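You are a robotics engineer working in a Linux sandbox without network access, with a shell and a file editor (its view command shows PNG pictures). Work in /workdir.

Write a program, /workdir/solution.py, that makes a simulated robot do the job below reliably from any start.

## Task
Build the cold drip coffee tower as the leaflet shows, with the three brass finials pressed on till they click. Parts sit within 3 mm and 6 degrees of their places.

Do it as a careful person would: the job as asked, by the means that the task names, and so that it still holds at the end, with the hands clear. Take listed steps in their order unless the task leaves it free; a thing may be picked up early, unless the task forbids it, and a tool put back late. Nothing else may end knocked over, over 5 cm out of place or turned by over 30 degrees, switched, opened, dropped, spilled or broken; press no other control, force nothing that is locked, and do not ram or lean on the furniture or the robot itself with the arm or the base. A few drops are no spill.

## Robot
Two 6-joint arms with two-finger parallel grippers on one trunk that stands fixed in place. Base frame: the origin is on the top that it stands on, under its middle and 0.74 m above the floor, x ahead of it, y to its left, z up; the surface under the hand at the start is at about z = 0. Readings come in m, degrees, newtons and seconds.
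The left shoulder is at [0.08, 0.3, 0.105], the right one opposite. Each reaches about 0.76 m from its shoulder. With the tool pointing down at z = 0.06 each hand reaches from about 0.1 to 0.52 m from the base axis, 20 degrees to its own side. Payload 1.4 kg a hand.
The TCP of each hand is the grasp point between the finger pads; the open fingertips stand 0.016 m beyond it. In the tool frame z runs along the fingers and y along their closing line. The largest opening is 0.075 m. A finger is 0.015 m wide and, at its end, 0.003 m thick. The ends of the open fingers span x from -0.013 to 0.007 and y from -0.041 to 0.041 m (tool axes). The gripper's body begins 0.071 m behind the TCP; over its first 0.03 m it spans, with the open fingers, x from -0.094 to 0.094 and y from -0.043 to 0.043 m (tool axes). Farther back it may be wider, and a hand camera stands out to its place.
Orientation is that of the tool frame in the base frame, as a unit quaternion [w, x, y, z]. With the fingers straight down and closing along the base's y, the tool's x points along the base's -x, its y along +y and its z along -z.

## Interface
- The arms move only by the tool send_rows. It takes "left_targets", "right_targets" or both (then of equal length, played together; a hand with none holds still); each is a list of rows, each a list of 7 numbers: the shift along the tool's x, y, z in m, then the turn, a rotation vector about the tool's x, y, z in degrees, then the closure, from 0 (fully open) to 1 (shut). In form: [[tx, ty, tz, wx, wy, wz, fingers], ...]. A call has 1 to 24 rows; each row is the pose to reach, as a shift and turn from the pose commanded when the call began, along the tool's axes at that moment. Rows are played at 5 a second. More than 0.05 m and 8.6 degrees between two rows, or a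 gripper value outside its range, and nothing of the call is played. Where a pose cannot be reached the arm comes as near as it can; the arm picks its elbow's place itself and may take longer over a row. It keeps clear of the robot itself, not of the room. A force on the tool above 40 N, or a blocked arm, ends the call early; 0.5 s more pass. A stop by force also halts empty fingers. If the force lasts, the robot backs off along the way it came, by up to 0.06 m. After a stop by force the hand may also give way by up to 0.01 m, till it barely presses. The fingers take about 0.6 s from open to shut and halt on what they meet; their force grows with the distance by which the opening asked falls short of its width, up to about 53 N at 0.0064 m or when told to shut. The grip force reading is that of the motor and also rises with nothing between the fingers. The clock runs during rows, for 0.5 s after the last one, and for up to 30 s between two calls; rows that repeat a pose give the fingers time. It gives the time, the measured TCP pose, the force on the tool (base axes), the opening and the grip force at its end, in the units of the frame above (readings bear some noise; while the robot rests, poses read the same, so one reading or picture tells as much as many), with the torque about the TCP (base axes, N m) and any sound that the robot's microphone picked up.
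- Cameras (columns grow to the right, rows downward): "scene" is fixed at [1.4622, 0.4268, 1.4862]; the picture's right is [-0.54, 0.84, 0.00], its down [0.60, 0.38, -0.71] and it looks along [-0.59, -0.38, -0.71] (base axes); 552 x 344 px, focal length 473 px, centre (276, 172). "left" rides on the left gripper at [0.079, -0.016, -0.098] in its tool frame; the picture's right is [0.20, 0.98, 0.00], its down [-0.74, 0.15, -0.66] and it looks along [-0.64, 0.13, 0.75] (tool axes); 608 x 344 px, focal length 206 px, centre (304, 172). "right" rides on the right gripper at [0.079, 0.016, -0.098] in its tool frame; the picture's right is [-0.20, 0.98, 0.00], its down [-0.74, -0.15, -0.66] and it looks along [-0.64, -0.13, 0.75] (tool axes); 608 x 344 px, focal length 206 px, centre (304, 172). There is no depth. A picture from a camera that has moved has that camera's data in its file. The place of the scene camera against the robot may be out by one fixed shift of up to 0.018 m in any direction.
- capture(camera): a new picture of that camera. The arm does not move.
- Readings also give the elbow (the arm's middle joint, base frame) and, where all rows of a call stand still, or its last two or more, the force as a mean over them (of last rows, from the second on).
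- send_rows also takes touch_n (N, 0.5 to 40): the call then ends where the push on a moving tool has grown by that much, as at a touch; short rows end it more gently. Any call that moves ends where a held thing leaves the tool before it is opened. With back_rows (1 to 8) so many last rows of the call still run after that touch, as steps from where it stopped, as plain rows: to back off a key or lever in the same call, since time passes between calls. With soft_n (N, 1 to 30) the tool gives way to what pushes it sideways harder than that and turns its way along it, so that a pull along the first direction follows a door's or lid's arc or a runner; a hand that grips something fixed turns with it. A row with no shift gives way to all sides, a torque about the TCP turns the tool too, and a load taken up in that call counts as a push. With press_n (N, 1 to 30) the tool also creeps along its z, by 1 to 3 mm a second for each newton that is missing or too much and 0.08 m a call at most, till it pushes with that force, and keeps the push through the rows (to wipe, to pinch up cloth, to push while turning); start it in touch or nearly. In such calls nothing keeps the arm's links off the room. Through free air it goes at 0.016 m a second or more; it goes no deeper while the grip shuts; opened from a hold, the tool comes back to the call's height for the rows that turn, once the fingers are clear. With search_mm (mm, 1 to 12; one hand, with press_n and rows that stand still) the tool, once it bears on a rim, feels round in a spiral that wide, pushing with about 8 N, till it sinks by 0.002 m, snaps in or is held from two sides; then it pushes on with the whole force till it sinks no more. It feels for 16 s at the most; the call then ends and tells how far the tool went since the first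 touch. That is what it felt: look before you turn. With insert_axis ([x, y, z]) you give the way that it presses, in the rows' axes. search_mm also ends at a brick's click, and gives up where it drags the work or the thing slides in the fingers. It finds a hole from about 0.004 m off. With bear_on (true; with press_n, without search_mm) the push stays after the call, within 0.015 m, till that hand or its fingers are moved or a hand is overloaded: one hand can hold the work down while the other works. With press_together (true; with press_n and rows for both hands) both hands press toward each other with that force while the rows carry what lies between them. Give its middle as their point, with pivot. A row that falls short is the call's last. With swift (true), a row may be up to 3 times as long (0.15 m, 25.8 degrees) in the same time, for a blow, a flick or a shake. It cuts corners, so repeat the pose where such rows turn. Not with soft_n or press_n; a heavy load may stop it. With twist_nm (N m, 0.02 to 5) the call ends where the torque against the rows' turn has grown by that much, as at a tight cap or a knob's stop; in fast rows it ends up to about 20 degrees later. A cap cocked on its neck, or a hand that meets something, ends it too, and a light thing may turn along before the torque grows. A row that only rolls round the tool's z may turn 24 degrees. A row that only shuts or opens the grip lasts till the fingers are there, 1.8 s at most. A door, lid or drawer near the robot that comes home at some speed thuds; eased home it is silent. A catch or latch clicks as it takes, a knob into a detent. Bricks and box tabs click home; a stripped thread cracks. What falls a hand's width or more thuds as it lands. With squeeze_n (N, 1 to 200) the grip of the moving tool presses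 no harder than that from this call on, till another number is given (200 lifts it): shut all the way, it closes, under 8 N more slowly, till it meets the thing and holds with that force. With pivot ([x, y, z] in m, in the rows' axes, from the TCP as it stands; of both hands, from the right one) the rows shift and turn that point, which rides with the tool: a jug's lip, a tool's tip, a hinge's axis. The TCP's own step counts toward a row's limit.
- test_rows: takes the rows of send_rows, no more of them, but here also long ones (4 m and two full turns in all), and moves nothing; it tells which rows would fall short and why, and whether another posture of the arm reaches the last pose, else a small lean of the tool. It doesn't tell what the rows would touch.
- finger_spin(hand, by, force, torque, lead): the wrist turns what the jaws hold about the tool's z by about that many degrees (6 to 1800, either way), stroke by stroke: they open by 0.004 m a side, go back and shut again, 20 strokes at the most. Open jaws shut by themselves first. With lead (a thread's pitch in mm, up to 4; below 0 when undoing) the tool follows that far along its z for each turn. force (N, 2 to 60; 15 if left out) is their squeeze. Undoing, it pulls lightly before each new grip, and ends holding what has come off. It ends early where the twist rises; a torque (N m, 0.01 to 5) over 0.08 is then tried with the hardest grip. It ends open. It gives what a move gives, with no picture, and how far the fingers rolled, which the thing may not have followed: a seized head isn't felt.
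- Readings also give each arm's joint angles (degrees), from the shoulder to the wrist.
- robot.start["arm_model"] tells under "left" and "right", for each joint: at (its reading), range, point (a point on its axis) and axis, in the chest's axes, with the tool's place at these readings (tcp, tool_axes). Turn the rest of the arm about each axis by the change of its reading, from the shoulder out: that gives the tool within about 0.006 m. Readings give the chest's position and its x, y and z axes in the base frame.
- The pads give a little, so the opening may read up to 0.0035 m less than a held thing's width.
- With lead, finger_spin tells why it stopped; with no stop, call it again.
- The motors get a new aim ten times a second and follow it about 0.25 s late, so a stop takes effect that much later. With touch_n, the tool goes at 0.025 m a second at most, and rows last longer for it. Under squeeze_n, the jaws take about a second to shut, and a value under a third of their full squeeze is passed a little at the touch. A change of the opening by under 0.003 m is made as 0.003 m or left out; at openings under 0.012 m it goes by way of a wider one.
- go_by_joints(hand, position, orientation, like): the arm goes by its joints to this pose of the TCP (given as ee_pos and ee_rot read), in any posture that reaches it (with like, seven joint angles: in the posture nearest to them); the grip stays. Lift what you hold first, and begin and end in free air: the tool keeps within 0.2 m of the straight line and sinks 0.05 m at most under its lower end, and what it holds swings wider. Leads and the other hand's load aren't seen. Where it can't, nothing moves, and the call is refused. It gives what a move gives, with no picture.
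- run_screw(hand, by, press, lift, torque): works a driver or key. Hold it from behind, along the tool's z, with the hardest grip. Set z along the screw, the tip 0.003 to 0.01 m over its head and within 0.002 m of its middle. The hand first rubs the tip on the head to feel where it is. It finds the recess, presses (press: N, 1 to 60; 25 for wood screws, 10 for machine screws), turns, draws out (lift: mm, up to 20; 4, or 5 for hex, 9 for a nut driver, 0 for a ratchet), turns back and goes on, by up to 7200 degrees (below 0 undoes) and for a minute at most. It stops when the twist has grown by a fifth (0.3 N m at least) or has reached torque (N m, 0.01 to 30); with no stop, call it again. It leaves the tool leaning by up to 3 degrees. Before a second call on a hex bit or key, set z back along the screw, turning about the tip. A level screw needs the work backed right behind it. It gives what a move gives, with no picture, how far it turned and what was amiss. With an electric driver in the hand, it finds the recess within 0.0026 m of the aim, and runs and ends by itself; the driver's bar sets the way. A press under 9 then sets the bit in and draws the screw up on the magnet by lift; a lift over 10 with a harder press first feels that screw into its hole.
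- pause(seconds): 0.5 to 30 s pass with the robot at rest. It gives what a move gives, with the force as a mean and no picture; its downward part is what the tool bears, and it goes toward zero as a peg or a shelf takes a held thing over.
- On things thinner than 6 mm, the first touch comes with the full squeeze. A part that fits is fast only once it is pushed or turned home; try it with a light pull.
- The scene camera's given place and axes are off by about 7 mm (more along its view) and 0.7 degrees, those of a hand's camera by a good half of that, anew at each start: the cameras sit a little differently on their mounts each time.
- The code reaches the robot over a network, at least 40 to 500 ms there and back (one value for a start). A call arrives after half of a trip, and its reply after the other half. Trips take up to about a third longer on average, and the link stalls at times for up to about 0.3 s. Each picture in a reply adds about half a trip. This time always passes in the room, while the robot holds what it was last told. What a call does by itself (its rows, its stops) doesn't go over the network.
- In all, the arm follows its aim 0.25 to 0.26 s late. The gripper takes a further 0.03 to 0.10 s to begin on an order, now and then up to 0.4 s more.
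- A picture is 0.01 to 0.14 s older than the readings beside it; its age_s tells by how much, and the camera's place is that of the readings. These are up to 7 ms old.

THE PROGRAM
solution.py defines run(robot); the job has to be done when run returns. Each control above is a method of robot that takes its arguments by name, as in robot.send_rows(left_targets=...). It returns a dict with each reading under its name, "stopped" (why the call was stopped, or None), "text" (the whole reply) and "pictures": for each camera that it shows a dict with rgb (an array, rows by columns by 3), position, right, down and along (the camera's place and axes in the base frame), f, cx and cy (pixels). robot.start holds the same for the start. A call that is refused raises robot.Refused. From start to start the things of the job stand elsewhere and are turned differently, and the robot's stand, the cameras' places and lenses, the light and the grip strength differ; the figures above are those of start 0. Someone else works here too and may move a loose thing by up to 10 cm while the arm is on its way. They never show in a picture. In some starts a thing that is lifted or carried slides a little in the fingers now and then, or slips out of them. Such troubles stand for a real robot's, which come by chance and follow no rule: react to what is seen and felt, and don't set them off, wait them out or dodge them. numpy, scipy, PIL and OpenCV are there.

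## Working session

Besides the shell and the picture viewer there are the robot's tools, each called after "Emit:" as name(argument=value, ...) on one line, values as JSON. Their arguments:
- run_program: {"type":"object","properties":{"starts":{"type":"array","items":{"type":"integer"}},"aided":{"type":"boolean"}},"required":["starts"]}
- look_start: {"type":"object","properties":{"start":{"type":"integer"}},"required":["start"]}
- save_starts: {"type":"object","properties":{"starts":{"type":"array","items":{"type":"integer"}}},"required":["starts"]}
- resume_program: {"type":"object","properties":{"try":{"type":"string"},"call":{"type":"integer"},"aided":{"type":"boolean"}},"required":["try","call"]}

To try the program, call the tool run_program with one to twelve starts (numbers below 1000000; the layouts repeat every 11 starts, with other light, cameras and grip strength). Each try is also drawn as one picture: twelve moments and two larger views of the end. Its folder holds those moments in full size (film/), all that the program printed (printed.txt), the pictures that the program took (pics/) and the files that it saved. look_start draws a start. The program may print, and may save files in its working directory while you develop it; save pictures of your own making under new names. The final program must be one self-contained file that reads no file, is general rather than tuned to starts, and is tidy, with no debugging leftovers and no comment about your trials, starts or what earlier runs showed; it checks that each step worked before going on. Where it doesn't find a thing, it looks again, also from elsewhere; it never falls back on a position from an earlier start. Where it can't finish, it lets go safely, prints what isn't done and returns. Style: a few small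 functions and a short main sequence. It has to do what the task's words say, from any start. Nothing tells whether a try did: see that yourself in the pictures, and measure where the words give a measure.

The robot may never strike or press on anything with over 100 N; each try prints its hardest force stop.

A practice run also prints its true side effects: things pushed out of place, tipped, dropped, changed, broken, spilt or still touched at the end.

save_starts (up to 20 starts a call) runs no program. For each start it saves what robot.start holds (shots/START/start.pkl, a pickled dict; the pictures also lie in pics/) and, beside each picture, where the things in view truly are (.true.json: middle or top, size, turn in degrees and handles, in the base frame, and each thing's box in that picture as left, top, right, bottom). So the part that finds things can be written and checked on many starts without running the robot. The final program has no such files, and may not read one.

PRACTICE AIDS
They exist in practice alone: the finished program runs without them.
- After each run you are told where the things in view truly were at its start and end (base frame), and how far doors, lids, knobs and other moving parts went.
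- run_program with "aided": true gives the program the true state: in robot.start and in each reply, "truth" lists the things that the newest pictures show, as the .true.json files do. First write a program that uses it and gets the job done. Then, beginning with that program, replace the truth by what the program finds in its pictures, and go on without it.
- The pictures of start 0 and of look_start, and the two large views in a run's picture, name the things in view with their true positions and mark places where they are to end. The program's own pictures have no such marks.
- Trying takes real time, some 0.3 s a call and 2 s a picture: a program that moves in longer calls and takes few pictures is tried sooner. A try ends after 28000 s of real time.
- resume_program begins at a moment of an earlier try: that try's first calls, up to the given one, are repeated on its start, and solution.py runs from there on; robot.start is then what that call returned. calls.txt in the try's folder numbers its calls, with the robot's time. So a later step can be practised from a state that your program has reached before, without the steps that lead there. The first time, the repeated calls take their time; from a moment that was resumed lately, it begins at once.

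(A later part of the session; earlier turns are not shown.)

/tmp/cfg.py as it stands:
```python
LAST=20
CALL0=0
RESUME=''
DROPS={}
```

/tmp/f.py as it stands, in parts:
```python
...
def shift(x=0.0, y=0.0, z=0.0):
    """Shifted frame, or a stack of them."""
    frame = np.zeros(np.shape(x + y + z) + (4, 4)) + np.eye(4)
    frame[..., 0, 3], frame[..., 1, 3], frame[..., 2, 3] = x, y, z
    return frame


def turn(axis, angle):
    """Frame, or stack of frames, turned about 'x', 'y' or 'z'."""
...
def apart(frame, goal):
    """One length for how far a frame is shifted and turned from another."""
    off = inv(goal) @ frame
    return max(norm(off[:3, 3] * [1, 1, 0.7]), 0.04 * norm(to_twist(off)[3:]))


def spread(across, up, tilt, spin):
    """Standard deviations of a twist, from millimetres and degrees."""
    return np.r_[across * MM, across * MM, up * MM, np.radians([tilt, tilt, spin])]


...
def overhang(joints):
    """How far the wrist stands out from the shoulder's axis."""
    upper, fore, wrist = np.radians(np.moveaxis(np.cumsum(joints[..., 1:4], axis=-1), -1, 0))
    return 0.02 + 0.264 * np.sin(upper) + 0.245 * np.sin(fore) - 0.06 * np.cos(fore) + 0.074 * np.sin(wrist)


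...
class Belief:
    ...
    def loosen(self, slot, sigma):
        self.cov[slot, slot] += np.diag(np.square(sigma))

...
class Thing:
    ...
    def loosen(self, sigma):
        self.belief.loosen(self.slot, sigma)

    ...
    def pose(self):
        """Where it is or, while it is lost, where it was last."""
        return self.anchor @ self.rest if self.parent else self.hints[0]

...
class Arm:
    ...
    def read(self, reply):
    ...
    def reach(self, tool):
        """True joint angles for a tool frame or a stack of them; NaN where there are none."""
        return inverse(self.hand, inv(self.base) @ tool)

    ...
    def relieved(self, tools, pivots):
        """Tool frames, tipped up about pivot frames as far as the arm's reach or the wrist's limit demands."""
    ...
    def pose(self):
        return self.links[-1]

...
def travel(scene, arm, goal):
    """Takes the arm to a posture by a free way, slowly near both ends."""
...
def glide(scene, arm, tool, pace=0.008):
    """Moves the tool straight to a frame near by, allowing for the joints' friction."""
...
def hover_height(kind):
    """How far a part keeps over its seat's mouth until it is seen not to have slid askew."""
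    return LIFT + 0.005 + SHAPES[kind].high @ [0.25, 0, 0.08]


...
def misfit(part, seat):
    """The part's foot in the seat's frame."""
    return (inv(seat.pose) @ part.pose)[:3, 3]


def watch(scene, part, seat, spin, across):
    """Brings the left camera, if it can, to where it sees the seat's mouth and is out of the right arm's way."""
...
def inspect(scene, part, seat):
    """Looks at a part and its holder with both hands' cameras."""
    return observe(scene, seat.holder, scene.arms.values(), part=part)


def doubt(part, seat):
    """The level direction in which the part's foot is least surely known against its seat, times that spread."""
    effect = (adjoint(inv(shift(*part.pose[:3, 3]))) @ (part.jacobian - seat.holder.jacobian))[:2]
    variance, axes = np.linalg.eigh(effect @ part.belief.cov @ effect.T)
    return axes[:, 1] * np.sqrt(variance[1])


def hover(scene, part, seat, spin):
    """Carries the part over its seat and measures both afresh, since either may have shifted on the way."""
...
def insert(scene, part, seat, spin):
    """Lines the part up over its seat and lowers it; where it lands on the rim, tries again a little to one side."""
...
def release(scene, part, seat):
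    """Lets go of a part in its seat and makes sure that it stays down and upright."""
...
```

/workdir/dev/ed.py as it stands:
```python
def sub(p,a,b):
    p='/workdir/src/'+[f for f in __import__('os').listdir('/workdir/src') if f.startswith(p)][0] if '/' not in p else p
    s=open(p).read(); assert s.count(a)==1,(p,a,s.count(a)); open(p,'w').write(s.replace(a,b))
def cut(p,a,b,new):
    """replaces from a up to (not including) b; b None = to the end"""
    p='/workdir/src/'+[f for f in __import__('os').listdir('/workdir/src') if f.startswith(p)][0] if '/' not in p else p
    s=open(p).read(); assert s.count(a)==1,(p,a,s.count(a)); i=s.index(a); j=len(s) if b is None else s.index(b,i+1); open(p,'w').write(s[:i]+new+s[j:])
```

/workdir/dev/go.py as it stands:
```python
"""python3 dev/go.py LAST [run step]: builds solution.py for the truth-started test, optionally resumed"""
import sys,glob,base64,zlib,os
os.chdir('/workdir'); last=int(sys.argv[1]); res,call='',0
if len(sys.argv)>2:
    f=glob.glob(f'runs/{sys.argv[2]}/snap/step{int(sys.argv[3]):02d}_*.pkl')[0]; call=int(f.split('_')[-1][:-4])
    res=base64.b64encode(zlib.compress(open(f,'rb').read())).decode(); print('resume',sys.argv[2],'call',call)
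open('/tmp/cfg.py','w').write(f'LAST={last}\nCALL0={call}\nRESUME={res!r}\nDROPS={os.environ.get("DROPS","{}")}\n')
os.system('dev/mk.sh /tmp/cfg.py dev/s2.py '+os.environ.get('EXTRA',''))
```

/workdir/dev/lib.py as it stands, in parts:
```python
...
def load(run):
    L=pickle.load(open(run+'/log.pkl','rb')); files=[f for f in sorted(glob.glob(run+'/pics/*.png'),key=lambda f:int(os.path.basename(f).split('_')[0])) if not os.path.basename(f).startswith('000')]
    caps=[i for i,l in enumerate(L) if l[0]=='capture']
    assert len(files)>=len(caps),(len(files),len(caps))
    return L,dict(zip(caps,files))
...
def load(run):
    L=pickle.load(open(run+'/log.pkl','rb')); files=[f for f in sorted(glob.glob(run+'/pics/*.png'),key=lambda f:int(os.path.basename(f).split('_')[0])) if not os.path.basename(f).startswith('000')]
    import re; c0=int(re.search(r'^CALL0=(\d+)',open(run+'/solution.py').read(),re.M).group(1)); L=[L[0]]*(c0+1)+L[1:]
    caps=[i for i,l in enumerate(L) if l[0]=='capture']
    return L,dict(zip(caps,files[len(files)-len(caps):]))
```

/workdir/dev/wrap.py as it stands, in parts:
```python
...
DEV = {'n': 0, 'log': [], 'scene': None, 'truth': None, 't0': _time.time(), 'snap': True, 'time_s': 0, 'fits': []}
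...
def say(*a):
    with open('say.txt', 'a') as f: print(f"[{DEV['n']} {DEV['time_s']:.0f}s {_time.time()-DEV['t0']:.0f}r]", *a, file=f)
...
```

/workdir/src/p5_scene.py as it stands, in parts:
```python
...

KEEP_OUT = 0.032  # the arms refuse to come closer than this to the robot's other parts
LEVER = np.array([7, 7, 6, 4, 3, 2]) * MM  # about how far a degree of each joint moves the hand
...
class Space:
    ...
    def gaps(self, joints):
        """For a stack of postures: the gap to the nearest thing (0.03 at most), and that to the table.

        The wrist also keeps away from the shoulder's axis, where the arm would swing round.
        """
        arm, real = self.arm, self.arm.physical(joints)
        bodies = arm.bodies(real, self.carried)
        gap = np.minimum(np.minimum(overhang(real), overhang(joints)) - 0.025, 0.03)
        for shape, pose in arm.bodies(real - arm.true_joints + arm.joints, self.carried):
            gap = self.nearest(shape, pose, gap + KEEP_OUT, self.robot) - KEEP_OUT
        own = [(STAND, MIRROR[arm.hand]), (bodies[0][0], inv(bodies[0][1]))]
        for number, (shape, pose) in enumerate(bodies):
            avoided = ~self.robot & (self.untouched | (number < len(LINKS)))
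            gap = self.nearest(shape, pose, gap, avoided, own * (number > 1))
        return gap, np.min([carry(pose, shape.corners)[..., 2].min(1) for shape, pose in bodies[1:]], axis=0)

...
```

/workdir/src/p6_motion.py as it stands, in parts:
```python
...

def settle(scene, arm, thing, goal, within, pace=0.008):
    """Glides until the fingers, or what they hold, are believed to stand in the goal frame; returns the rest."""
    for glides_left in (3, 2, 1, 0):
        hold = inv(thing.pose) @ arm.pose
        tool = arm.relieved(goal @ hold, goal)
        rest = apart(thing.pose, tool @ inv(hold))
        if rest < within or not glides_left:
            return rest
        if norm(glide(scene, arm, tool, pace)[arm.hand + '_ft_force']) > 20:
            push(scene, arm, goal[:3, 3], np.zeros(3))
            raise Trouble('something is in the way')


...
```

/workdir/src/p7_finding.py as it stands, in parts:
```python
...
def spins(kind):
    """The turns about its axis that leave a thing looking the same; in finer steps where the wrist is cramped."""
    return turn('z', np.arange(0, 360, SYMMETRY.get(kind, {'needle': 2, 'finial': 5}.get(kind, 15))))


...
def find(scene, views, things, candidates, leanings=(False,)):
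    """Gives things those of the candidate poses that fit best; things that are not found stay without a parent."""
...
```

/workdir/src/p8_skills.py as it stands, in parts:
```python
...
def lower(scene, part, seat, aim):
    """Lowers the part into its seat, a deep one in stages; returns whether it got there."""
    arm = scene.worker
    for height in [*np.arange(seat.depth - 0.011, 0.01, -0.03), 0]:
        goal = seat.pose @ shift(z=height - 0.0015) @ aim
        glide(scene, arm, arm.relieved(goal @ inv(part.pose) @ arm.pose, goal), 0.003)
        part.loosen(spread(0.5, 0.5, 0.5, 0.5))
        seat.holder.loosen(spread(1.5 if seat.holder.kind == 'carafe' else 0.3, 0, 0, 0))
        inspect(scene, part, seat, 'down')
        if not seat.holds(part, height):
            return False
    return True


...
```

View /workdir/runs/036_start78/film.png

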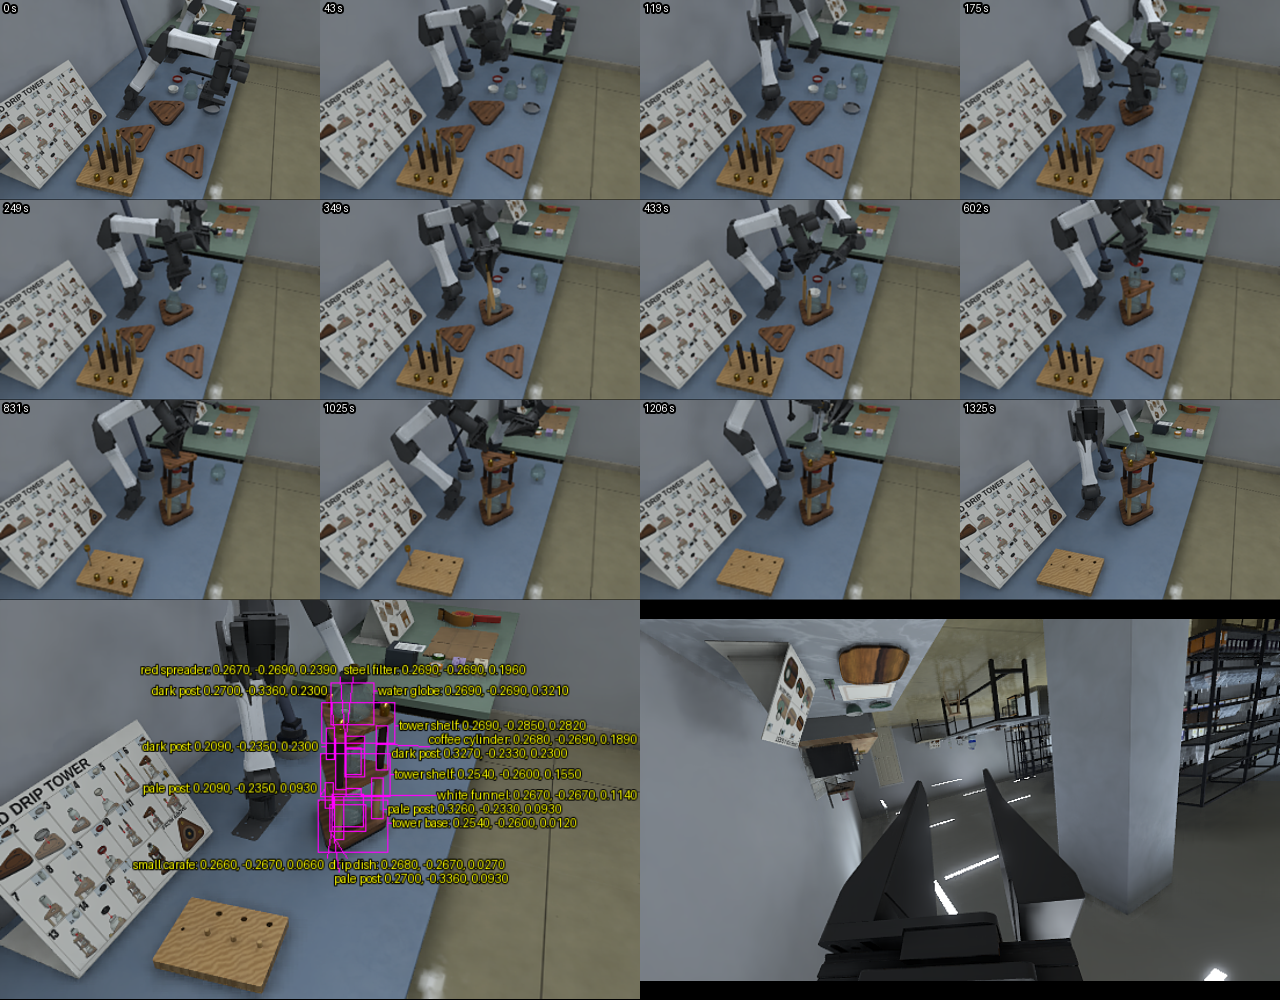

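```bash
cd /workdir && sed -n 273,300p runs/036_start78/say.txt | cut -c1-220; echo; sed -n 195,225p runs/036_start69/say.txt | cut -c1-260; echo; sed -n 276,300p runs/036_start75/say.txt | cut -c1-220
```

```text
[745 1159s 825r] choose needle [85.      1.197   0.2259] [ 0.1195 -0.6888  0.0037] 2
[749 1168s 829r] pick [ nan 0.69] [ -4.5  -6.3  36.3   1.1   6.4 -14.8]
[752 1170s 830r] pick [ nan 0.69] [  1.9   0.9  14.9   0.8   8.3 -18.4]
[755 1174s 831r] closed 0.0187 [ 0.4  0.4 -0.   4.2 -3.9  0.8]
[758 1178s 833r] rise 28.3 1.3 [0.2, -0.1, -1.6]
[760 1179s 834r] lifted 0.0187 0.73 [ 0.9 -0.1 -1.5 -1.3  8.1 -4.1]
[766 1196s 844r] hover [ nan 0.68 0.89 0.8 ] [  4.1  -1.7 125.7] 4.9 sd [1.9 2.4 1. ] lag [ 1.3  0.8 -1.8  0.4  1.   0.1]
[771 1199s 848r] slide? [0.39 0.33 0.32 0.4  0.13 0.38 0.11 0.08] 1.2
[771 1199s 848r] near [ nan 0.6  0.11 0.15] [ -8.2   2.4 107.3] 1.5 sd [3.2 3.4 1.8] lag [ 1.4  0.1 -1.9  1.7  1.2 -0.3]
[775 1209s 865r] near2 [ nan 0.55 0.22 0.77] [ -7.1  -0.6 109.5] 3.5 sd [0.9 1.5 0.8] lag [ 1.4  0.1 -1.2  0.8  1.3 -0.3]
[780 1213s 873r] near [ nan 0.54 0.07 0.46] [ -3.5   1.2 108.9] 0.4 sd [1.1 2.3 0.9] lag [ 1.   0.3 -1.  -1.1  1.5  0.3]
[784 1223s 881r] slide? [0.51 0.65 0.62 0.58 0.11 0.55 0.1  0.09] -3.8
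[784 1223s 882r] near2 [ nan 0.6  0.92 0.75] [ -3.2   7.4 109.8] 4.6 sd [1.2 1.2 0.7] lag [ 0.9  0.4 -1.1 -0.2  1.3  0.4]
[789 1227s 886r] slide? [0.68 0.65 0.67 0.68 0.08 0.64 0.02 0.2 ] 2.6
[789 1227s 886r] near [ nan 0.67 0.97 0.89] [ -4.9  -6.4 102.7] 4.2 sd [1.3 1.3 0.8] lag [ 1.8  0.2 -0.4  0.2  2.2  0.1]
[793 1237s 893r] near2 [ nan 0.58 0.83 0.76] [ -2.1  -8.8 102.5] 5.6 sd [0.3 0.8 0.4] lag [ 1.6  0.5 -1.1  0.7  1.8  0.2]
[796 1240s 898r] down [ nan 0.63 0.81 0.63] [ 4.9  0.4 95.9] 1.6 sd [0.8 2.  1. ] lag [ 1.6  0.1  0.1 -0.2  1.4 -0.3]
[799 1245s 907r] down [ nan 0.57 0.39 0.45] [-8.1  7.7 85.2] 9.4 sd [0.9 2.3 1.2] lag [ 0.6  1.3  1.3  5.5 -0.4  0.3]
[810 1262s 941r] near [ nan 0.58 0.91 0.88] [ -1.1   0.3 107.2] 0.3 sd [1.  1.2 0.7] lag [ 0.8  0.7 -2.   1.   0.7  0.5]
[814 1271s 948r] near2 [ nan 0.58 0.78 0.63] [  0.6  -2.5 107.4] 1.1 sd [0.3 0.6 0.4] lag [ 0.8  0.7 -1.9  1.   0.7  0.5]
[819 1275s 951r] near [ nan 0.59 0.82 0.85] [ -3.9  -3.  105.5] 1.1 sd [0.5 1.1 0.5] lag [ 0.6  0.1 -0.1 -1.7  1.1 -0.9]
[823 1283s 957r] near2 [ nan 0.56 1.   0.85] [ -2.2   1.3 107.5] 0.9 sd [0.6 0.8 0.6] lag [ 0.7  0.8 -1.8  0.9  1.   0.8]
[828 1287s 960r] near [ nan 0.67 0.97 0.95] [ -4.9   1.5 107.9] 0.8 sd [0.8 1.  0.6] lag [ 1.8  1.3 -3.4  3.2  2.1  2.4]
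[832 1295s 966r] near2 [ nan 0.64 0.75 0.85] [ -3.4  -2.1 107.2] 0.7 sd [0.4 0.9 0.4] lag [ 1.2  1.1 -2.2  0.6  1.3  0.5]
[835 1298s 970r] down [ nan 0.65 0.82 0.6 ] [-1.8 -0.9 95.8] 1.6 sd [0.7 1.8 0.8] lag [ 0.6 -0.1 -0.3 -0.2  1.  -0.5]
[838 1302s 979r] down [0.25 0.6  0.75 0.44] [-0.6 -0.5 63.1] 0.5 sd [0.9 2.1 1. ] lag [ 0.8  0.  -0.2  0.7  1.4  0.2]
[841 1306s 987r] down [0.07 0.38 0.5  0.35] [ 2.2 -2.  27.4] 0.4 sd [0.9 2.1 1.2] lag [ 0.3 -0.1 -0.4 -1.3  1.3 -1.4]
[844 1310s 995r] down [0.14 0.18 0.74 0.34] [0.9 1.6 1.7] 0.7 sd [1.8 2.5 1.7] lag [ 0.8  0.5 -1.   2.1  1.5  1.6]

[552 858s 609r] choose finial [55.      0.968   1.0169] [ 0.3048 -0.7167  0.0212] 0
[556 867s 613r] pick [1. 1.] [ -3.5  -1.4  41.  -13.1  89.6   4.9]
[558 868s 614r] pick [0.83 1.  ] [-1.4 -1.3 18.9 -3.5 41.9  3.3]
[564 874s 617r] closed 0.0201 [-0.6 -1.  -1.   4.  -6.9 -2.5]
[566 876s 618r] lifted 0.0201 0.85 [ -0.   -0.8  -0.4   1.9 -11.8  -4.7]
[567 879s 620r] STOPPED stopped in row 6 (right hand): the held thing left the tool; the commanded pose is now the measured one
[567 879s 620r] TROUBLE finial 2 the part has slipped out of the fingers 
[579 896s 635r] find fini:0.85@0.329,-0.714,0.022 L0 fini:0.76@0.329,-0.714,0.020 L0* fini:0.52@0.317,-0.717,0.020 L1* fini:0.51@0.331,-0.732,0.032 L87 fini:0.45@0.323,-0.730,0.032 L87 fini:0.42@0.325,-0.730,0.024 L65* fini:0.41@0.333,-0.732,0.024 L86* fini:0.
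[580 903s 638r] choose finial [55.      0.3562  1.0178] [ 0.3299 -0.7141  0.022 ] 0
[583 910s 641r] pick [0.95 0.95] [-1.7  0.6 41.8  3.   7.7 -5.2]
[585 912s 642r] pick [0.92 0.92] [-1.7 -1.  18.8 -1.   5.8  2.2]
[588 915s 643r] closed 0.0201 [ 0.3  1.1 -0.3 -2.6 -2.4  2.7]
[590 917s 645r] lifted 0.0201 0.71 [  0.5   0.2   1.1   9.  -15.2 -14.8]
[596 933s 656r] hover [0.86 0.87 0.93 0.8 ] [-0.6  4.8 32.4] 0.8 sd [0.8 0.6 0.2] lag [ 0.1  0.1 -0.3 -0.2  0.3 -0.1]
[601 936s 660r] near [0.93 0.67 0.93 0.92] [-0.9  0.6 14.1] 0.3 sd [0.5 0.2 0.2] lag [ 0.1 -0.2  0.  -0.9  0.1  0.1]
[606 940s 663r] near [0.93 0.71 0.93 0.91] [-0.1  0.3 13.3] 0.2 sd [0.4 0.2 0.1] lag [-0.4  0.1 -0.2 -0.4 -0.4 -0.1]
[609 942s 668r] down [0.95 0.63 0.9  0.6 ] [-0.1 -0.3  1.3] 0.5 sd [0.5 0.3 0.2] lag [-0.1 -0.1  0.1 -0.6  0.  -0.1]
[613 946s 672r] after [0.84 0.79 0.95 0.71] [0.1 0.1 1.7] 0.5 sd [0.3 0.2 0.2] lag [-0.4  0.1 -0.1  0.1 -0.2 -0.1]
[613 946s 673r] pressing [50.     26.5931  1.0178]
[616 950s 675r] pick [nan  1.] [ 0.2  1.7 42.6 -1.  -5.2 12.1]
[618 952s 676r] pick [nan 0.8] [-0.4  1.7 14.7  8.3  5.  -3.1]
[621 955s 678r] closed 0.0201 [ 0.3  0.3 -0.4 -5.9  0.1  4.7]
[622 956s 680r] press 5 [0.0, -0.8, 2.6] [ 339.7 -242.5  307. ] [ 10.6 -17.9  90.6  67.4  87.1  -5. ] [-0.4  1.1  1.1  4.8 -0.3  0. ]
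[623 957s 683r] press 10 [0.3, 0.3, 9.3] [ 338.3 -242.7  305.3] [ 11.  -17.   92.2  71.9  87.5  -4.9] [-0.2  2.   2.6  8.9 -0.2  0.1]
[624 959s 685r] press 14 [0.6, -0.4, 12.7] [ 338.7 -241.8  302.2] [ 11.2 -16.2  93.3  76.   87.8  -4.9] [-0.5  2.5  3.5 12.9 -0.6 -0.2]
[625 960s 687r] TEXT heard: snap
[625 960s 687r] press 17 [-0.3, -1.3, 15.8] [ 338.8 -241.7  300. ] [ 11.7 -15.2  94.3  78.7  88.3  -4.5] [ 0.   3.2  4.5 15.3 -0.1  0.1]
[630 967s 694r] STEP finial 3
[632 975s 697r] choose finial [48.      0.4177  0.9494] [ 0.2561 -0.7115  0.0213] 0
[636 984s 701r] pick [1. 1.] [ -2.5  -3.2  44.5 -21.4  85.9  15.8]
[638 986s 702r] pick [1. 1.] [-1.4 -0.4 16.7 -7.9 42.9 -2.4]

[740 1313s 883r] after [0.76 0.85 0.65 0.72] [-0.4  0.1  0.8] 1.6 sd [0.4 0.2 0.2] lag [-0.2 -0.   0.1 -0.1 -0.2 -0.1]
[740 1313s 883r] STEP needle
[742 1323s 886r] choose needle [80.      1.1971  0.6796] [ 0.1108 -0.7099  0.0035] 2
[745 1330s 889r] pick [ nan 0.66] [ 0.7  6.9 39.9  8.  28.7 10.4]
[748 1333s 891r] pick [nan 0.7] [ -0.8  -0.   15.3   7.5  10.5 -18.6]
[752 1338s 892r] closed 0.0188 [-0.1 -0.1 -0.6  1.7  2.6 -5.6]
[755 1343s 895r] rise 28.3 1.0 [0.0, -0.5, -0.8]
[757 1345s 896r] lifted 0.0188 0.82 [ 0.9  0.1  0.5  0.7 -2.5 -5. ]
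[763 1361s 906r] hover [ nan 0.79 0.69 0.78] [ -1.5  -2.1 131.6] 0.3 sd [1.8 2.4 0.7] lag [ 0.2 -1.1  2.  -1.8  0.3  0.1]
[768 1366s 910r] near [ nan 0.82 0.69 0.66] [  0.1  -1.4 107.7] 0.2 sd [1.5 2.2 0.6] lag [ 0.3  0.4 -0.6 -0.2  0.7  0.2]
[772 1377s 917r] near2 [ nan 0.84 0.98 0.52] [  0.3  -1.5 107.9] 0.8 sd [0.4 0.5 0.4] lag [ 0.4  0.4 -0.6 -0.2  0.7  0.2]
[776 1381s 921r] near [ nan 0.83 0.88 0.71] [ -0.3  -0.7 109.2] 0.4 sd [0.7 0.9 0.6] lag [-0.6 -0.8  1.3 -1.9 -0.6 -0.3]
[779 1384s 926r] down [ nan 0.89 0.82 0.73] [-1.3  0.3 91.1] 0.2 sd [0.9 1.1 0.6] lag [-0.2 -0.4  0.3 -1.2 -0.1 -0. ]
[782 1388s 931r] down [0.73 0.83 0.84 0.59] [-1.8  0.6 63.2] 1.4 sd [0.4 0.2 0.3] lag [ 0.2 -0.2  0.3 -1.3  0.2 -0.2]
[785 1393s 938r] down [0.78 0.83 0.87 0.46] [-1.8 -1.2 33.9] 0.4 sd [0.4 0.2 0.2] lag [-0.4 -0.5  0.6 -1.4 -0.3 -0.4]
[788 1398s 946r] down [0.74 0.53 0.92 0.76] [-0.6  1.4  7. ] 1.7 sd [0.4 0.3 0.3] lag [-0.4  0.1  0.7 -0.2 -0.2 -0.3]
[797 1417s 968r] near [ nan 0.77 0.77 0.73] [  5.4  -0.3 104.2] 1.4 sd [1.1 1.6 0.5] lag [ 0.2  0.   0.2 -0.9  0.2  0.1]
[801 1427s 975r] slide? [0.65 0.61 0.62 0.67 0.49 0.64 0.2  0.17] 1.3
[801 1427s 975r] near2 [ nan 0.76 0.6  0.6 ] [  3.9   0.2 105.3] 1.1 sd [0.6 0.6 0.4] lag [ 0.2 -0.1  0.2 -0.9  0.2  0. ]
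[806 1432s 979r] near [ nan 0.77 0.5  0.66] [ -2.   -0.1 108.5] 0.1 sd [0.8 1.  0.6] lag [ 0.1 -0.1  0.1 -0.7  0.3  0.3]
[810 1443s 985r] near2 [ nan 0.78 0.87 0.9 ] [  0.3   0.5 108.7] 0.7 sd [0.4 0.5 0.4] lag [ 0.1 -0.1  0.1 -0.7  0.3  0.3]
[815 1447s 988r] near [ nan 0.79 0.93 0.84] [  0.3  -1.5 106.2] 0.5 sd [0.9 1.2 0.6] lag [ 0.6 -0.6  1.  -1.7  0.9 -0.1]
[819 1458s 995r] near2 [ nan 0.76 0.84 0.61] [  0.   -1.3 106.1] 0.5 sd [0.3 0.6 0.3] lag [ 0.7 -0.6  1.  -1.7  1.  -0.1]
[822 1461s 998r] down [ nan 0.8  0.92 0.71] [-0.7 -0.8 92.1] 0.2 sd [0.6 0.9 0.6] lag [-0.4 -0.4  0.3 -1.2 -0.4 -0.2]
[825 1466s 1004r] down [0.79 0.84 0.84 0.76] [-1.5 -0.3 62. ] 0.8 sd [0.4 0.3 0.3] lag [-0.9 -0.3  0.1 -1.  -1.  -0.2]
```

```bash
cd /workdir && python3 - <<'EOF'
import pickle,numpy as np
np.set_printoptions(precision=1,suppress=True,linewidth=200)
L=pickle.load(open('runs/036_start78/log.pkl','rb'))
for i in range(760,len(L)):
    n,kw,r=L[i]
    if n=='send_rows' and 'right_targets' in kw:
        print(i,len(kw['right_targets']),np.array(kw['right_targets'][-1][:3])*1000,np.array(kw['right_targets'][-1][3:6]),np.array(r['right_joint angles']),np.array(r['right_ee_pos'])*1000,r['right_ft_force'],r['stopped'],r['text'][:r['text'].find('time_s')][:150].replace('\n',' '))
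EOF
```

```text
761 24 [-367.9  217.3 -376.4] [-71.3  10.7  15.5] [ 51.6 -16.9   0.   45.2  65.1 156.   16.1] [ 272.2 -268.8  550.6] [-0.9, 1.1, 3.8] None 
762 5 [ 15.2  13.2 -36.7] [-12.1   4.6  -9.3] [ 73.3 -12.5   0.   31.8  85.2 164.4  17.7] [ 239.8 -245.5  540.6] [0.0, -1.2, -2.2] None 
767 3 [ 8.8 -4.6 13.4] [-0.2  1.7  1.9] [ 56.2 -18.8   0.   43.3  74.4 146.8  12.3] [ 252.7 -253.2  533.5] [-1.0, -0.1, -6.4] None 
768 1 [4.4 2.8 0.5] [0.1 1.  0.3] [ 55.7 -17.4   0.   41.4  77.1 145.8  14.6] [ 253.7 -249.3  529.4] [2.1, -0.4, -5.2] None 
769 1 [-0.3 -2.6 -1.6] [ 0.2 -0.5 -0.2] [ 57.7 -18.2   0.   43.9  75.3 148.3  15.9] [ 254.2 -245.5  527.9] [1.2, 0.0, -3.8] None 
776 2 [ 7.2 -4.9 -7.5] [ 4. -2.  0.] [ 70.3 -18.8   0.   45.4  81.5 164.   23.2] [ 242.5 -250.7  520. ] [1.1, 0.1, 2.9] None 
777 1 [-1.9  0.4  1.2] [ 0.5 -0.6  0.3] [ 70.2 -21.9   0.   49.6  76.4 165.2  20.2] [ 241.2 -259.4  522.6] [-1.0, 0.6, 1.0] None 
778 2 [ 2.7 11.7  1.7] [-0.8  1.  -0.8] [ 69.7 -18.    0.   46.1  80.4 163.3  21.3] [ 245.9 -243.1  518.2] [-1.1, 1.4, 1.2] None 
785 2 [-4.2 -4.9  5.5] [-3.1  3.1 -0.8] [ 57.6 -15.1   0.   38.3  80.9 148.4  15.4] [ 253.9 -247.4  526.1] [-1.1, 0.1, -2.9] None 
786 1 [ 0.3 -5.1 -5. ] [-0.5  0.   1.8] [ 57.6 -16.2   0.   37.8  81.1 147.9  17. ] [ 248.4 -253.1  529.3] [-2.2, 1.4, 1.9] None 
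787 1 [6.3 5.5 4.8] [ 0.8  1.1 -2.2] [ 57.6 -15.1   0.   37.8  83.8 147.6  18.8] [ 250.6 -248.   519.5] [1.9, -1.7, 0.6] None 
794 6 [11.4 -9.  -4.9] [ 1.6 -4.5  2.5] [ 66.3 -26.8   0.   58.7  70.2 159.6  18.6] [ 243.7 -257.   509.1] [-1.2, 1.0, 1.5] None 
797 12 [34.8  3.9  2.5] [-1.3  1.  -1.3] [ 67.8 -34.8   0.   72.4  58.3 160.4  18.5] [ 242.  -256.   496.1] [-2.1, -1.1, 7.1] None 
800 4 [-21.2  -7.   -3.1] [ 0.1 -2.8  7.4] [ 67.3 -35.1   0.   73.5  56.  160.6  16.4] [ 243.4 -257.   497.4] [-1.0, 0.5, -2.3] None 
801 1 [-3.2  2.8  0.6] [ 0.1  0.2 -0.6] [ 65.8 -33.6   0.   69.8  57.4 158.6  18.6] [ 243.8 -256.7  507.3] [0.8, -0.3, 0.8] None 
802 1 [ 3.9 -2.2 -0.6] [ 0.3 -0.2 -2.7] [ 68.4 -35.2   0.   72.6  54.8 161.1  16.5] [ 241.9 -256.8  504.5] [-0.7, 0.9, 4.3] None 
803 1 [ 0.6 -0.3  1.7] [ 0.7  0.6 -2.1] [ 67.4 -33.1   0.   69.6  58.5 159.5  18.3] [ 243.2 -252.5  504.5] [1.0, -0.4, 6.0] None 
806 3 [-19.2   6.6   1.3] [ 0.6  4.2 -7.1] [ 62.8 -18.3   0.   45.5  82.4 154.8  17.4] [ 248.  -250.9  508.7] [0.4, -0.4, 2.5] None 
807 3 [-12.8   0.5  -4.4] [-0.9 -1.9  6.3] [ 66.2 -17.2   0.   41.1  81.6 158.8  20.2] [ 244.5 -252.3  526.3] [0.9, -0.2, -1.4] None 
808 1 [4.9 0.1 0.6] [-0.8  0.8 -0.5] [ 65.4 -19.    0.   44.8  80.1 157.1  20.4] [ 244.8 -249.8  520.1] [-1.4, 0.4, -0.4] None 
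815 1 [ 0.4 -2.9 -0.8] [ 1.3 -0.5  1. ] [ 65.4 -18.5   0.   43.5  82.7 158.   22.6] [ 243.3 -254.5  517.9] [-0.2, 1.1, 1.3] None 
816 1 [-2.3  2.  -0. ] [ 0.1 -0.9  0.5] [ 67.7 -20.6   0.   46.8  78.4 160.9  21.1] [ 242.3 -255.7  522.5] [-2.1, 0.6, -0.4] None 
817 1 [3.6 4.8 1.9] [-0.1  1.1 -1. ] [ 67.2 -17.4   0.   42.7  83.8 159.5  24.2] [ 243.9 -248.1  517.5] [-0.8, 0.0, 1.7] None 
824 1 [-0.4 -5.3 -3.5] [ 0.2 -0.1  1. ] [ 68.7 -17.2   0.   41.8  85.8 161.6  26.7] [ 241.6 -251.2  517.3] [-1.6, 0.1, 2.5] None 
825 1 [-1.3 -0.8 -0.7] [-0.7 -0.2 -0.6] [ 69.2 -19.4   0.   44.3  83.  162.2  23.1] [ 239.9 -257.9  519.6] [-1.9, 0.0, -1.0] None 
826 1 [1.8 7.7 2.1] [-0.   0.7  0.3] [ 67.4 -17.3   0.   43.3  81.8 159.2  23.2] [ 245.9 -242.   519.4] [2.4, -0.9, -4.4] None 
833 6 [13.9 -7.1  0.4] [ 0.6 -0.5 -0.4] [ 69.3 -22.5   0.   52.8  79.2 161.8  25.7] [ 242.2 -248.2  505.3] [1.3, -0.4, -1.5] None 
836 12 [32.9 -5.3  4.1] [ 0.3  0.8 -1.3] [ 67.6 -30.8   0.   69.3  71.  159.9  24.6] [ 242.9 -249.2  473.7] [-0.4, 1.2, 0.0] None 
839 11 [31.1 -4.6  1.9] [ 0.3  0.3 -0.2] [ 69.2 -36.7   0.   81.6  69.3 161.2  28.4] [ 240.4 -249.5  436.7] [-0.6, 1.5, 0.3] None 
842 10 [27.8 -3.5  3.7] [-0.1  0.2  0.1] [ 67.6 -42.9   0.   92.8  60.2 159.7  24.7] [ 242.2 -250.7  413.4] [0.4, 0.0, -0.9] None 
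845 2 [ 0.  0. -0.] [ 0. -0.  0.] [ 67.7 -42.4   0.   92.2  62.3 160.4  26.8] [ 241.7 -252.2  411.7] [-0.8, -0.8, 0.0] None 
846 6 [-34.7   4.8  -3.4] [ 0.   0.  -0.2] [ 66.9 -36.1   0.   79.6  66.3 159.8  24.1] [ 243.2 -252.8  449.2] [0.9, -0.9, -1.2] None 
849 19 [ -17.9 -252.6  -51.1] [55.3  9.5  7.3] [-60.5 -24.9   0.   64.7  67.8  89.5  -2.4] [ 175.3 -505.1  456.5] [-2.6, -1.1, 2.3] None 
```

```bash
cd /workdir && cat dev/s2.py dev/mk.sh; sed -n 1,200p dev/wrap.py | cut -c1-220
```

```text
_run,_send=run,send
class _Enough(Exception): pass
def dev_step(scene,i,step):
    snapshot(scene,f"step{i:02d}_{DEV['n']}"); DEV['step']=step.name
    if i>=LAST: raise _Enough()
    say('STEP',step.name)
def send(scene,arm,commands):
    rows=DROPS.get(DEV.get('step'))
    if rows and arm.load and len(commands)>=12:
        del DROPS[DEV['step']]; say('FORCED DROP'); part=arm.load
        _send(scene,arm,commands[:rows]); part.lose(); arm.load=None
        set_jaws(scene,arm,arm.opening+0.008); set_jaws(scene,arm,0); raise Trouble('forced drop')
    return _send(scene,arm,commands)
def run(robot):
    global DROPS
    if isinstance(DROPS,list): DROPS=dict(DROPS[int(robot.start['pictures']['left']['rgb'].sum())%len(DROPS)]); print('drops',list(DROPS))
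    robot=_Proxy(robot)
    try:
        if RESUME:
            import base64,zlib; scene=_restore(_pickle.loads(zlib.decompress(base64.b64decode(RESUME))),robot); DEV['n']=CALL0
            print('undone',assemble(scene))
            for arm in scene.arms.values(): park(scene,arm)
        else: _run(robot)
    except _Enough: print('enough')
    except Exception as e: say(_tb.format_exc()); print('CRASH',repr(e)[:200])
    finally: robot.capture(camera='scene'); finish()
#!/bin/bash
cd /workdir; cat src/p*.py dev/wrap.py "$@" > solution.py; python3 -m py_compile solution.py


# ======== development wrapper
import pickle as _pickle, time as _time, os as _os, traceback as _tb, sys as _sys
np.set_printoptions(precision=4, suppress=True, linewidth=200)
DEV = {'n': 0, 'log': [], 'scene': None, 'truth': None, 't0': _time.time(), 'snap': True, 'time_s': 0, 'fits': []}
class _Proxy:
    def __init__(s, robot):
        s.robot, s.start, s.Refused = robot, robot.start, robot.Refused
        DEV['truth'] = robot.start.get('truth'); DEV['log'].append(('start', {}, robot.start))
    def __getattr__(s, name):
        def call(**kw):
            r = getattr(s.robot, name)(**kw); DEV['n'] += 1
            DEV['time_s'] = r.get('time_s', DEV['time_s'])
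            if r.get('truth'): DEV['truth'] = r['truth']
            q = dict(r); q['pictures'] = {c: {k: v for k, v in p.items() if k != 'rgb'} for c, p in (r.get('pictures') or {}).items()}
            DEV['log'].append((name, kw, q))
            if r.get('stopped'): say('STOPPED', r['stopped'])
            for line in r.get('text', '').split('\n'):
                if 'heard' in line or 'short' in line: say('TEXT', line)
            return r
        return call
def say(*a):
    with open('say.txt', 'a') as f: print(f"[{DEV['n']} {DEV['time_s']:.0f}s {_time.time()-DEV['t0']:.0f}r]", *a, file=f)
def _state(scene):
    own = [t for a in scene.arms.values() for t in (a.camera, a.fingers)]
    objs = [scene.belief] + list(scene.arms.values()) + own + scene.things + [scene.mast.camera, scene.mast]
    ref = lambda v: ('@', objs.index(v)) if isinstance(v, (Thing, Arm, Belief, Mast)) else v
    dump = lambda o: {k: ref(v) for k, v in o.__dict__.items() if k not in ('shape', 'cached', 'robot', 'reply', 'arms', 'things')}
    return [dump(o) for o in objs + [scene]]
def _restore(state, robot=None):
    scene = Scene.__new__(Scene)
    objs = [Belief.__new__(Belief)] + [Arm.__new__(Arm) for _ in range(2)] + [Thing.__new__(Thing) for _ in range(len(state) - 4)]
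    mast = 'mast' in state[-1]
    if mast: objs[-1] = Mast.__new__(Mast)
    for o, d in zip(objs + [scene], state):
        o.__dict__.update({k: objs[v[1]] if isinstance(v, tuple) and len(v) == 2 and isinstance(v[0], str) and v[0] == '@' else v for k, v in d.items()})
    if mast: objs = objs[:-2]
    for t in objs[3:]: t.shape = SHAPES.get(t.kind); t.__dict__.setdefault('hints', [])
    scene.__dict__.setdefault('site', None); scene.__dict__.setdefault('failures', 0)
    for a in objs[1:3]: a.cached = (None, None); a.fingers.shape = jaws(round(a.opening, 4)); a.reply = {a.hand + '_joint angles': np.insert(a.joints, 2, 0), a.hand + '_opening': a.opening}
    scene.robot, scene.arms, scene.things = robot, {a.hand: a for a in objs[1:3]}, objs[7:]
    scene.__dict__.setdefault('worker', scene.arms['right']); scene.belief.cov = scene.belief.cov.astype(float); scene.__dict__.setdefault('clicks', 0); scene.__dict__.setdefault('knocks', 0)
    scene.__dict__.setdefault('ground', [t.pose[:2, 3] for t in scene.things if t.known and t.root is t and t.kind != 'leaflet'])
    return scene
def snapshot(scene, name):
    _os.makedirs('snap', exist_ok=True); _pickle.dump(_state(scene), open(f'snap/{name}.pkl', 'wb'))
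_look = look
def look(scene, arm):
    view = _look(scene, arm); DEV['scene'] = scene
    if DEV['snap']: snapshot(scene, f"{DEV['n']:03d}_{arm.hand}")
    return view
def truths():
    T = DEV['truth'] or []; return T['things'] if isinstance(T, dict) else T
def finish():
    _pickle.dump(DEV['log'], open('log.pkl', 'wb')); print('cpu', round(_time.process_time()), 'real', round(_time.time() - DEV['t0']))
```

```bash
cd /workdir && python3 - <<'EOF'
exec(open('/workdir/dev/ed.py').read())
sub('p6','''def settle(scene, arm, thing, goal, within, pace=0.008):''','''def bringing(arm, thing, goal):
    """The tool frame that takes the fingers or their load to a goal near by.

    The needle goes in with the wrist close to the shoulder's axis, so it is let turn as spares the joints a swing.
    """
    goals = goal @ turn('z', np.arange(-12, 12, 0.1) if thing.kind == 'needle' and SWING[0] else [0])
    tools = arm.relieved(goals @ inv(thing.pose) @ arm.pose, goals)
    return tools[np.nan_to_num(norm((arm.reach(tools) - arm.true_joints)[:, [0, 4]], axis=1), nan=360).argmin()]


SWING = [1]


def settle(scene, arm, thing, goal, within, pace=0.008):''')
sub('p6','''        hold = inv(thing.pose) @ arm.pose
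        tool = arm.relieved(goal @ hold, goal)
        rest = apart(thing.pose, tool @ inv(hold))
''','''        tool = bringing(arm, thing, goal)
        rest = apart(thing.pose, tool @ inv(arm.pose) @ thing.pose)
''')
sub('p8','''        goal = seat.pose @ shift(z=height - 0.0015) @ aim
        glide(scene, arm, arm.relieved(goal @ inv(part.pose) @ arm.pose, goal), 0.003)
''','''        glide(scene, arm, bringing(arm, part, seat.pose @ shift(z=height - 0.0015) @ aim), 0.003)
''')
sub('p5',"np.minimum(overhang(real), overhang(joints)) - 0.025, 0.03)","np.minimum(overhang(real), overhang(joints)) - OVER[0], 0.03)")
sub('p5',"KEEP_OUT = 0.032 ","OVER = [0.025]\nKEEP_OUT = 0.032 ")
EOF
cat > /tmp/ex1.py <<'EOF'

def place(scene, part, seat):
    arm=scene.worker; OVER[0]=0.005; first=True
    for target,swing in ((158,0),(158,1),(140,1),(120,1),(120,0),(95,1)):
        SWING[0]=swing
        S=spins('needle'); up=seat.pose@shift(z=seat.depth+hover_height('needle'))@S
        J=arm.reach(arm.relieved(up@inv(part.pose)@arm.pose,up))
        k=np.nanargmin(abs(J[:,4]-target)+1000*(abs(J[:,5])>60)); spin=S[k]
        say('TARGET',target,swing,J[k].round(1),overhang(J[k]))
        if first: hover(scene,part,seat,spin)
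        else:
            travel(scene,arm,J[k]); part.loosen(spread(1,1,1,1)); inspect(scene,part,seat,'hover')
        if first: watch(scene, part, seat, spin, doubt(part, seat)); inspect(scene,part,seat,'w')
        first=False; errs=[]; rng=np.random.default_rng(1)
        for n in range(8):
            aim=shift(*rng.uniform(-0.002,0.002,2))@spin; n0=DEV['n']
            rest=settle(scene,arm,part,seat.pose@shift(z=seat.depth+0.012)@aim,0.0008)
            say('settled',round(rest*1000,1),DEV['n']-n0,arm.joints,round(overhang(arm.joints)*1000))
            inspect(scene,part,seat,'near'); errs.append([rest*1000,DEV['n']-n0-2,*(1000*(misfit(part,seat)[:2]-aim[:2,3]))])
        e=np.array(errs)[1:]; print(target,swing,'rest',e[:,0].mean().round(2),'glides',e[:,1].mean().round(1),'rms',np.sqrt((e[:,2:]**2).mean(0)).round(2))
        settle(scene,arm,part,seat.pose@shift(z=seat.depth+0.03)@spin,0.003)
    insert(scene,part,seat,spin); release(scene,part,seat)
EOF
EXTRA=/tmp/ex1.py python3 dev/go.py 20 036_start78 19; ls runs/036_start78/snap | grep step
```

```text
resume 036_start78 call 743
step00_29.pkl
step01_83.pkl
step02_114.pkl
step03_148.pkl
step04_183.pkl
step05_220.pkl
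step06_259.pkl
step07_295.pkl
step08_322.pkl
step09_354.pkl
step10_382.pkl
step11_413.pkl
step12_449.pkl
step13_481.pkl
step14_524.pkl
step15_573.pkl
step16_629.pkl
step17_675.pkl
step18_715.pkl
step19_743.pkl
```

Emit:
resume_program(try="036_start78", call=743)

```text
start 78: the program ran to its end; ended at 1453 s after 238 calls; force stops 0; side effects: none; picture: runs/037_start78/film.png
truly, at the start (base frame, m): tower base middle [0.219, -0.272, 0.012], turned 81.0 degrees; drip dish middle [0.428, -0.171, 0.008], turned 99.0 degrees; small carafe middle [0.303, -0.104, 0.044], turned 74.0 degrees; white funnel middle [0.204, -0.096, 0.012], turned 115.0 degrees; pale post middle [0.241, -0.617, 0.091], turned 99.0 degrees; dark post middle [0.249, -0.667, 0.091], turned 99.0 degrees; pale post middle [0.191, -0.625, 0.091], turned 99.0 degrees; dark post middle [0.199, -0.675, 0.091], turned 99.0 degrees; pale post middle [0.142, -0.633, 0.091], turned 99.0 degrees; dark post middle [0.15, -0.683, 0.091], turned 99.0 degrees; tower shelf middle [0.403, -0.516, 0.006], turned 101.0 degrees; tower shelf middle [0.165, -0.475, 0.006], turned 93.0 degrees; coffee cylinder middle [0.436, 0.003, 0.048], turned 103.0 degrees; steel filter middle [0.335, 0.007, 0.031], turned 76.0 degrees; red spreader middle [0.189, 0.018, 0.01], turned 89.0 degrees; water globe middle [0.397, 0.11, 0.049], turned 104.0 degrees
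truly, at the end (base frame, m): tower base middle [0.254, -0.26, 0.012], turned 61.0 degrees; drip dish middle [0.268, -0.267, 0.027], turned 90.0 degrees; small carafe middle [0.266, -0.267, 0.066], turned 47.0 degrees; pale post middle [0.27, -0.336, 0.093], turned 92.0 degrees; dark post middle [0.27, -0.336, 0.23], turned -119.0 degrees; pale post middle [0.209, -0.235, 0.093], turned 165.0 degrees; dark post middle [0.327, -0.233, 0.23], turned -119.0 degrees; pale post middle [0.326, -0.233, 0.093], turned -104.0 degrees; dark post middle [0.209, -0.234, 0.23], turned -103.0 degrees; tower shelf middle [0.269, -0.285, 0.282], turned -179.0 degrees; tower shelf middle [0.254, -0.26, 0.155], turned 61.0 degrees; coffee cylinder middle [0.268, -0.268, 0.189], turned 75.0 degrees; steel filter middle [0.269, -0.269, 0.196], turned 48.0 degrees; red spreader middle [0.267, -0.268, 0.239], turned 30.0 degrees; water globe middle [0.269, -0.268, 0.321], turned 61.0 degrees; globe lid middle [0.27, -0.269, 0.372], turned 0.0 degrees
158 0 rest 3.32 glides 2.7 rms [7.22 3.37]
158 1 rest 1.51 glides 3.0 rms [2.39 1.17]
needle: stopped in row 5 (right hand): the arm was blocked; the commanded pose is now the measured one
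needle: stopped in row 4 (right hand): the arm was blocked; the commanded pose is now the measured one
158 0 rest 4.43 glides 3.0 rms [3.69 2.45]
158 1 rest 3.91 glides 3.0 rms [2.71 2.36]
needle: stopped in row 5 (right hand): the arm was blocked; the commanded pose is now the measured one
undone ['needle']
cpu 82 real 872
```

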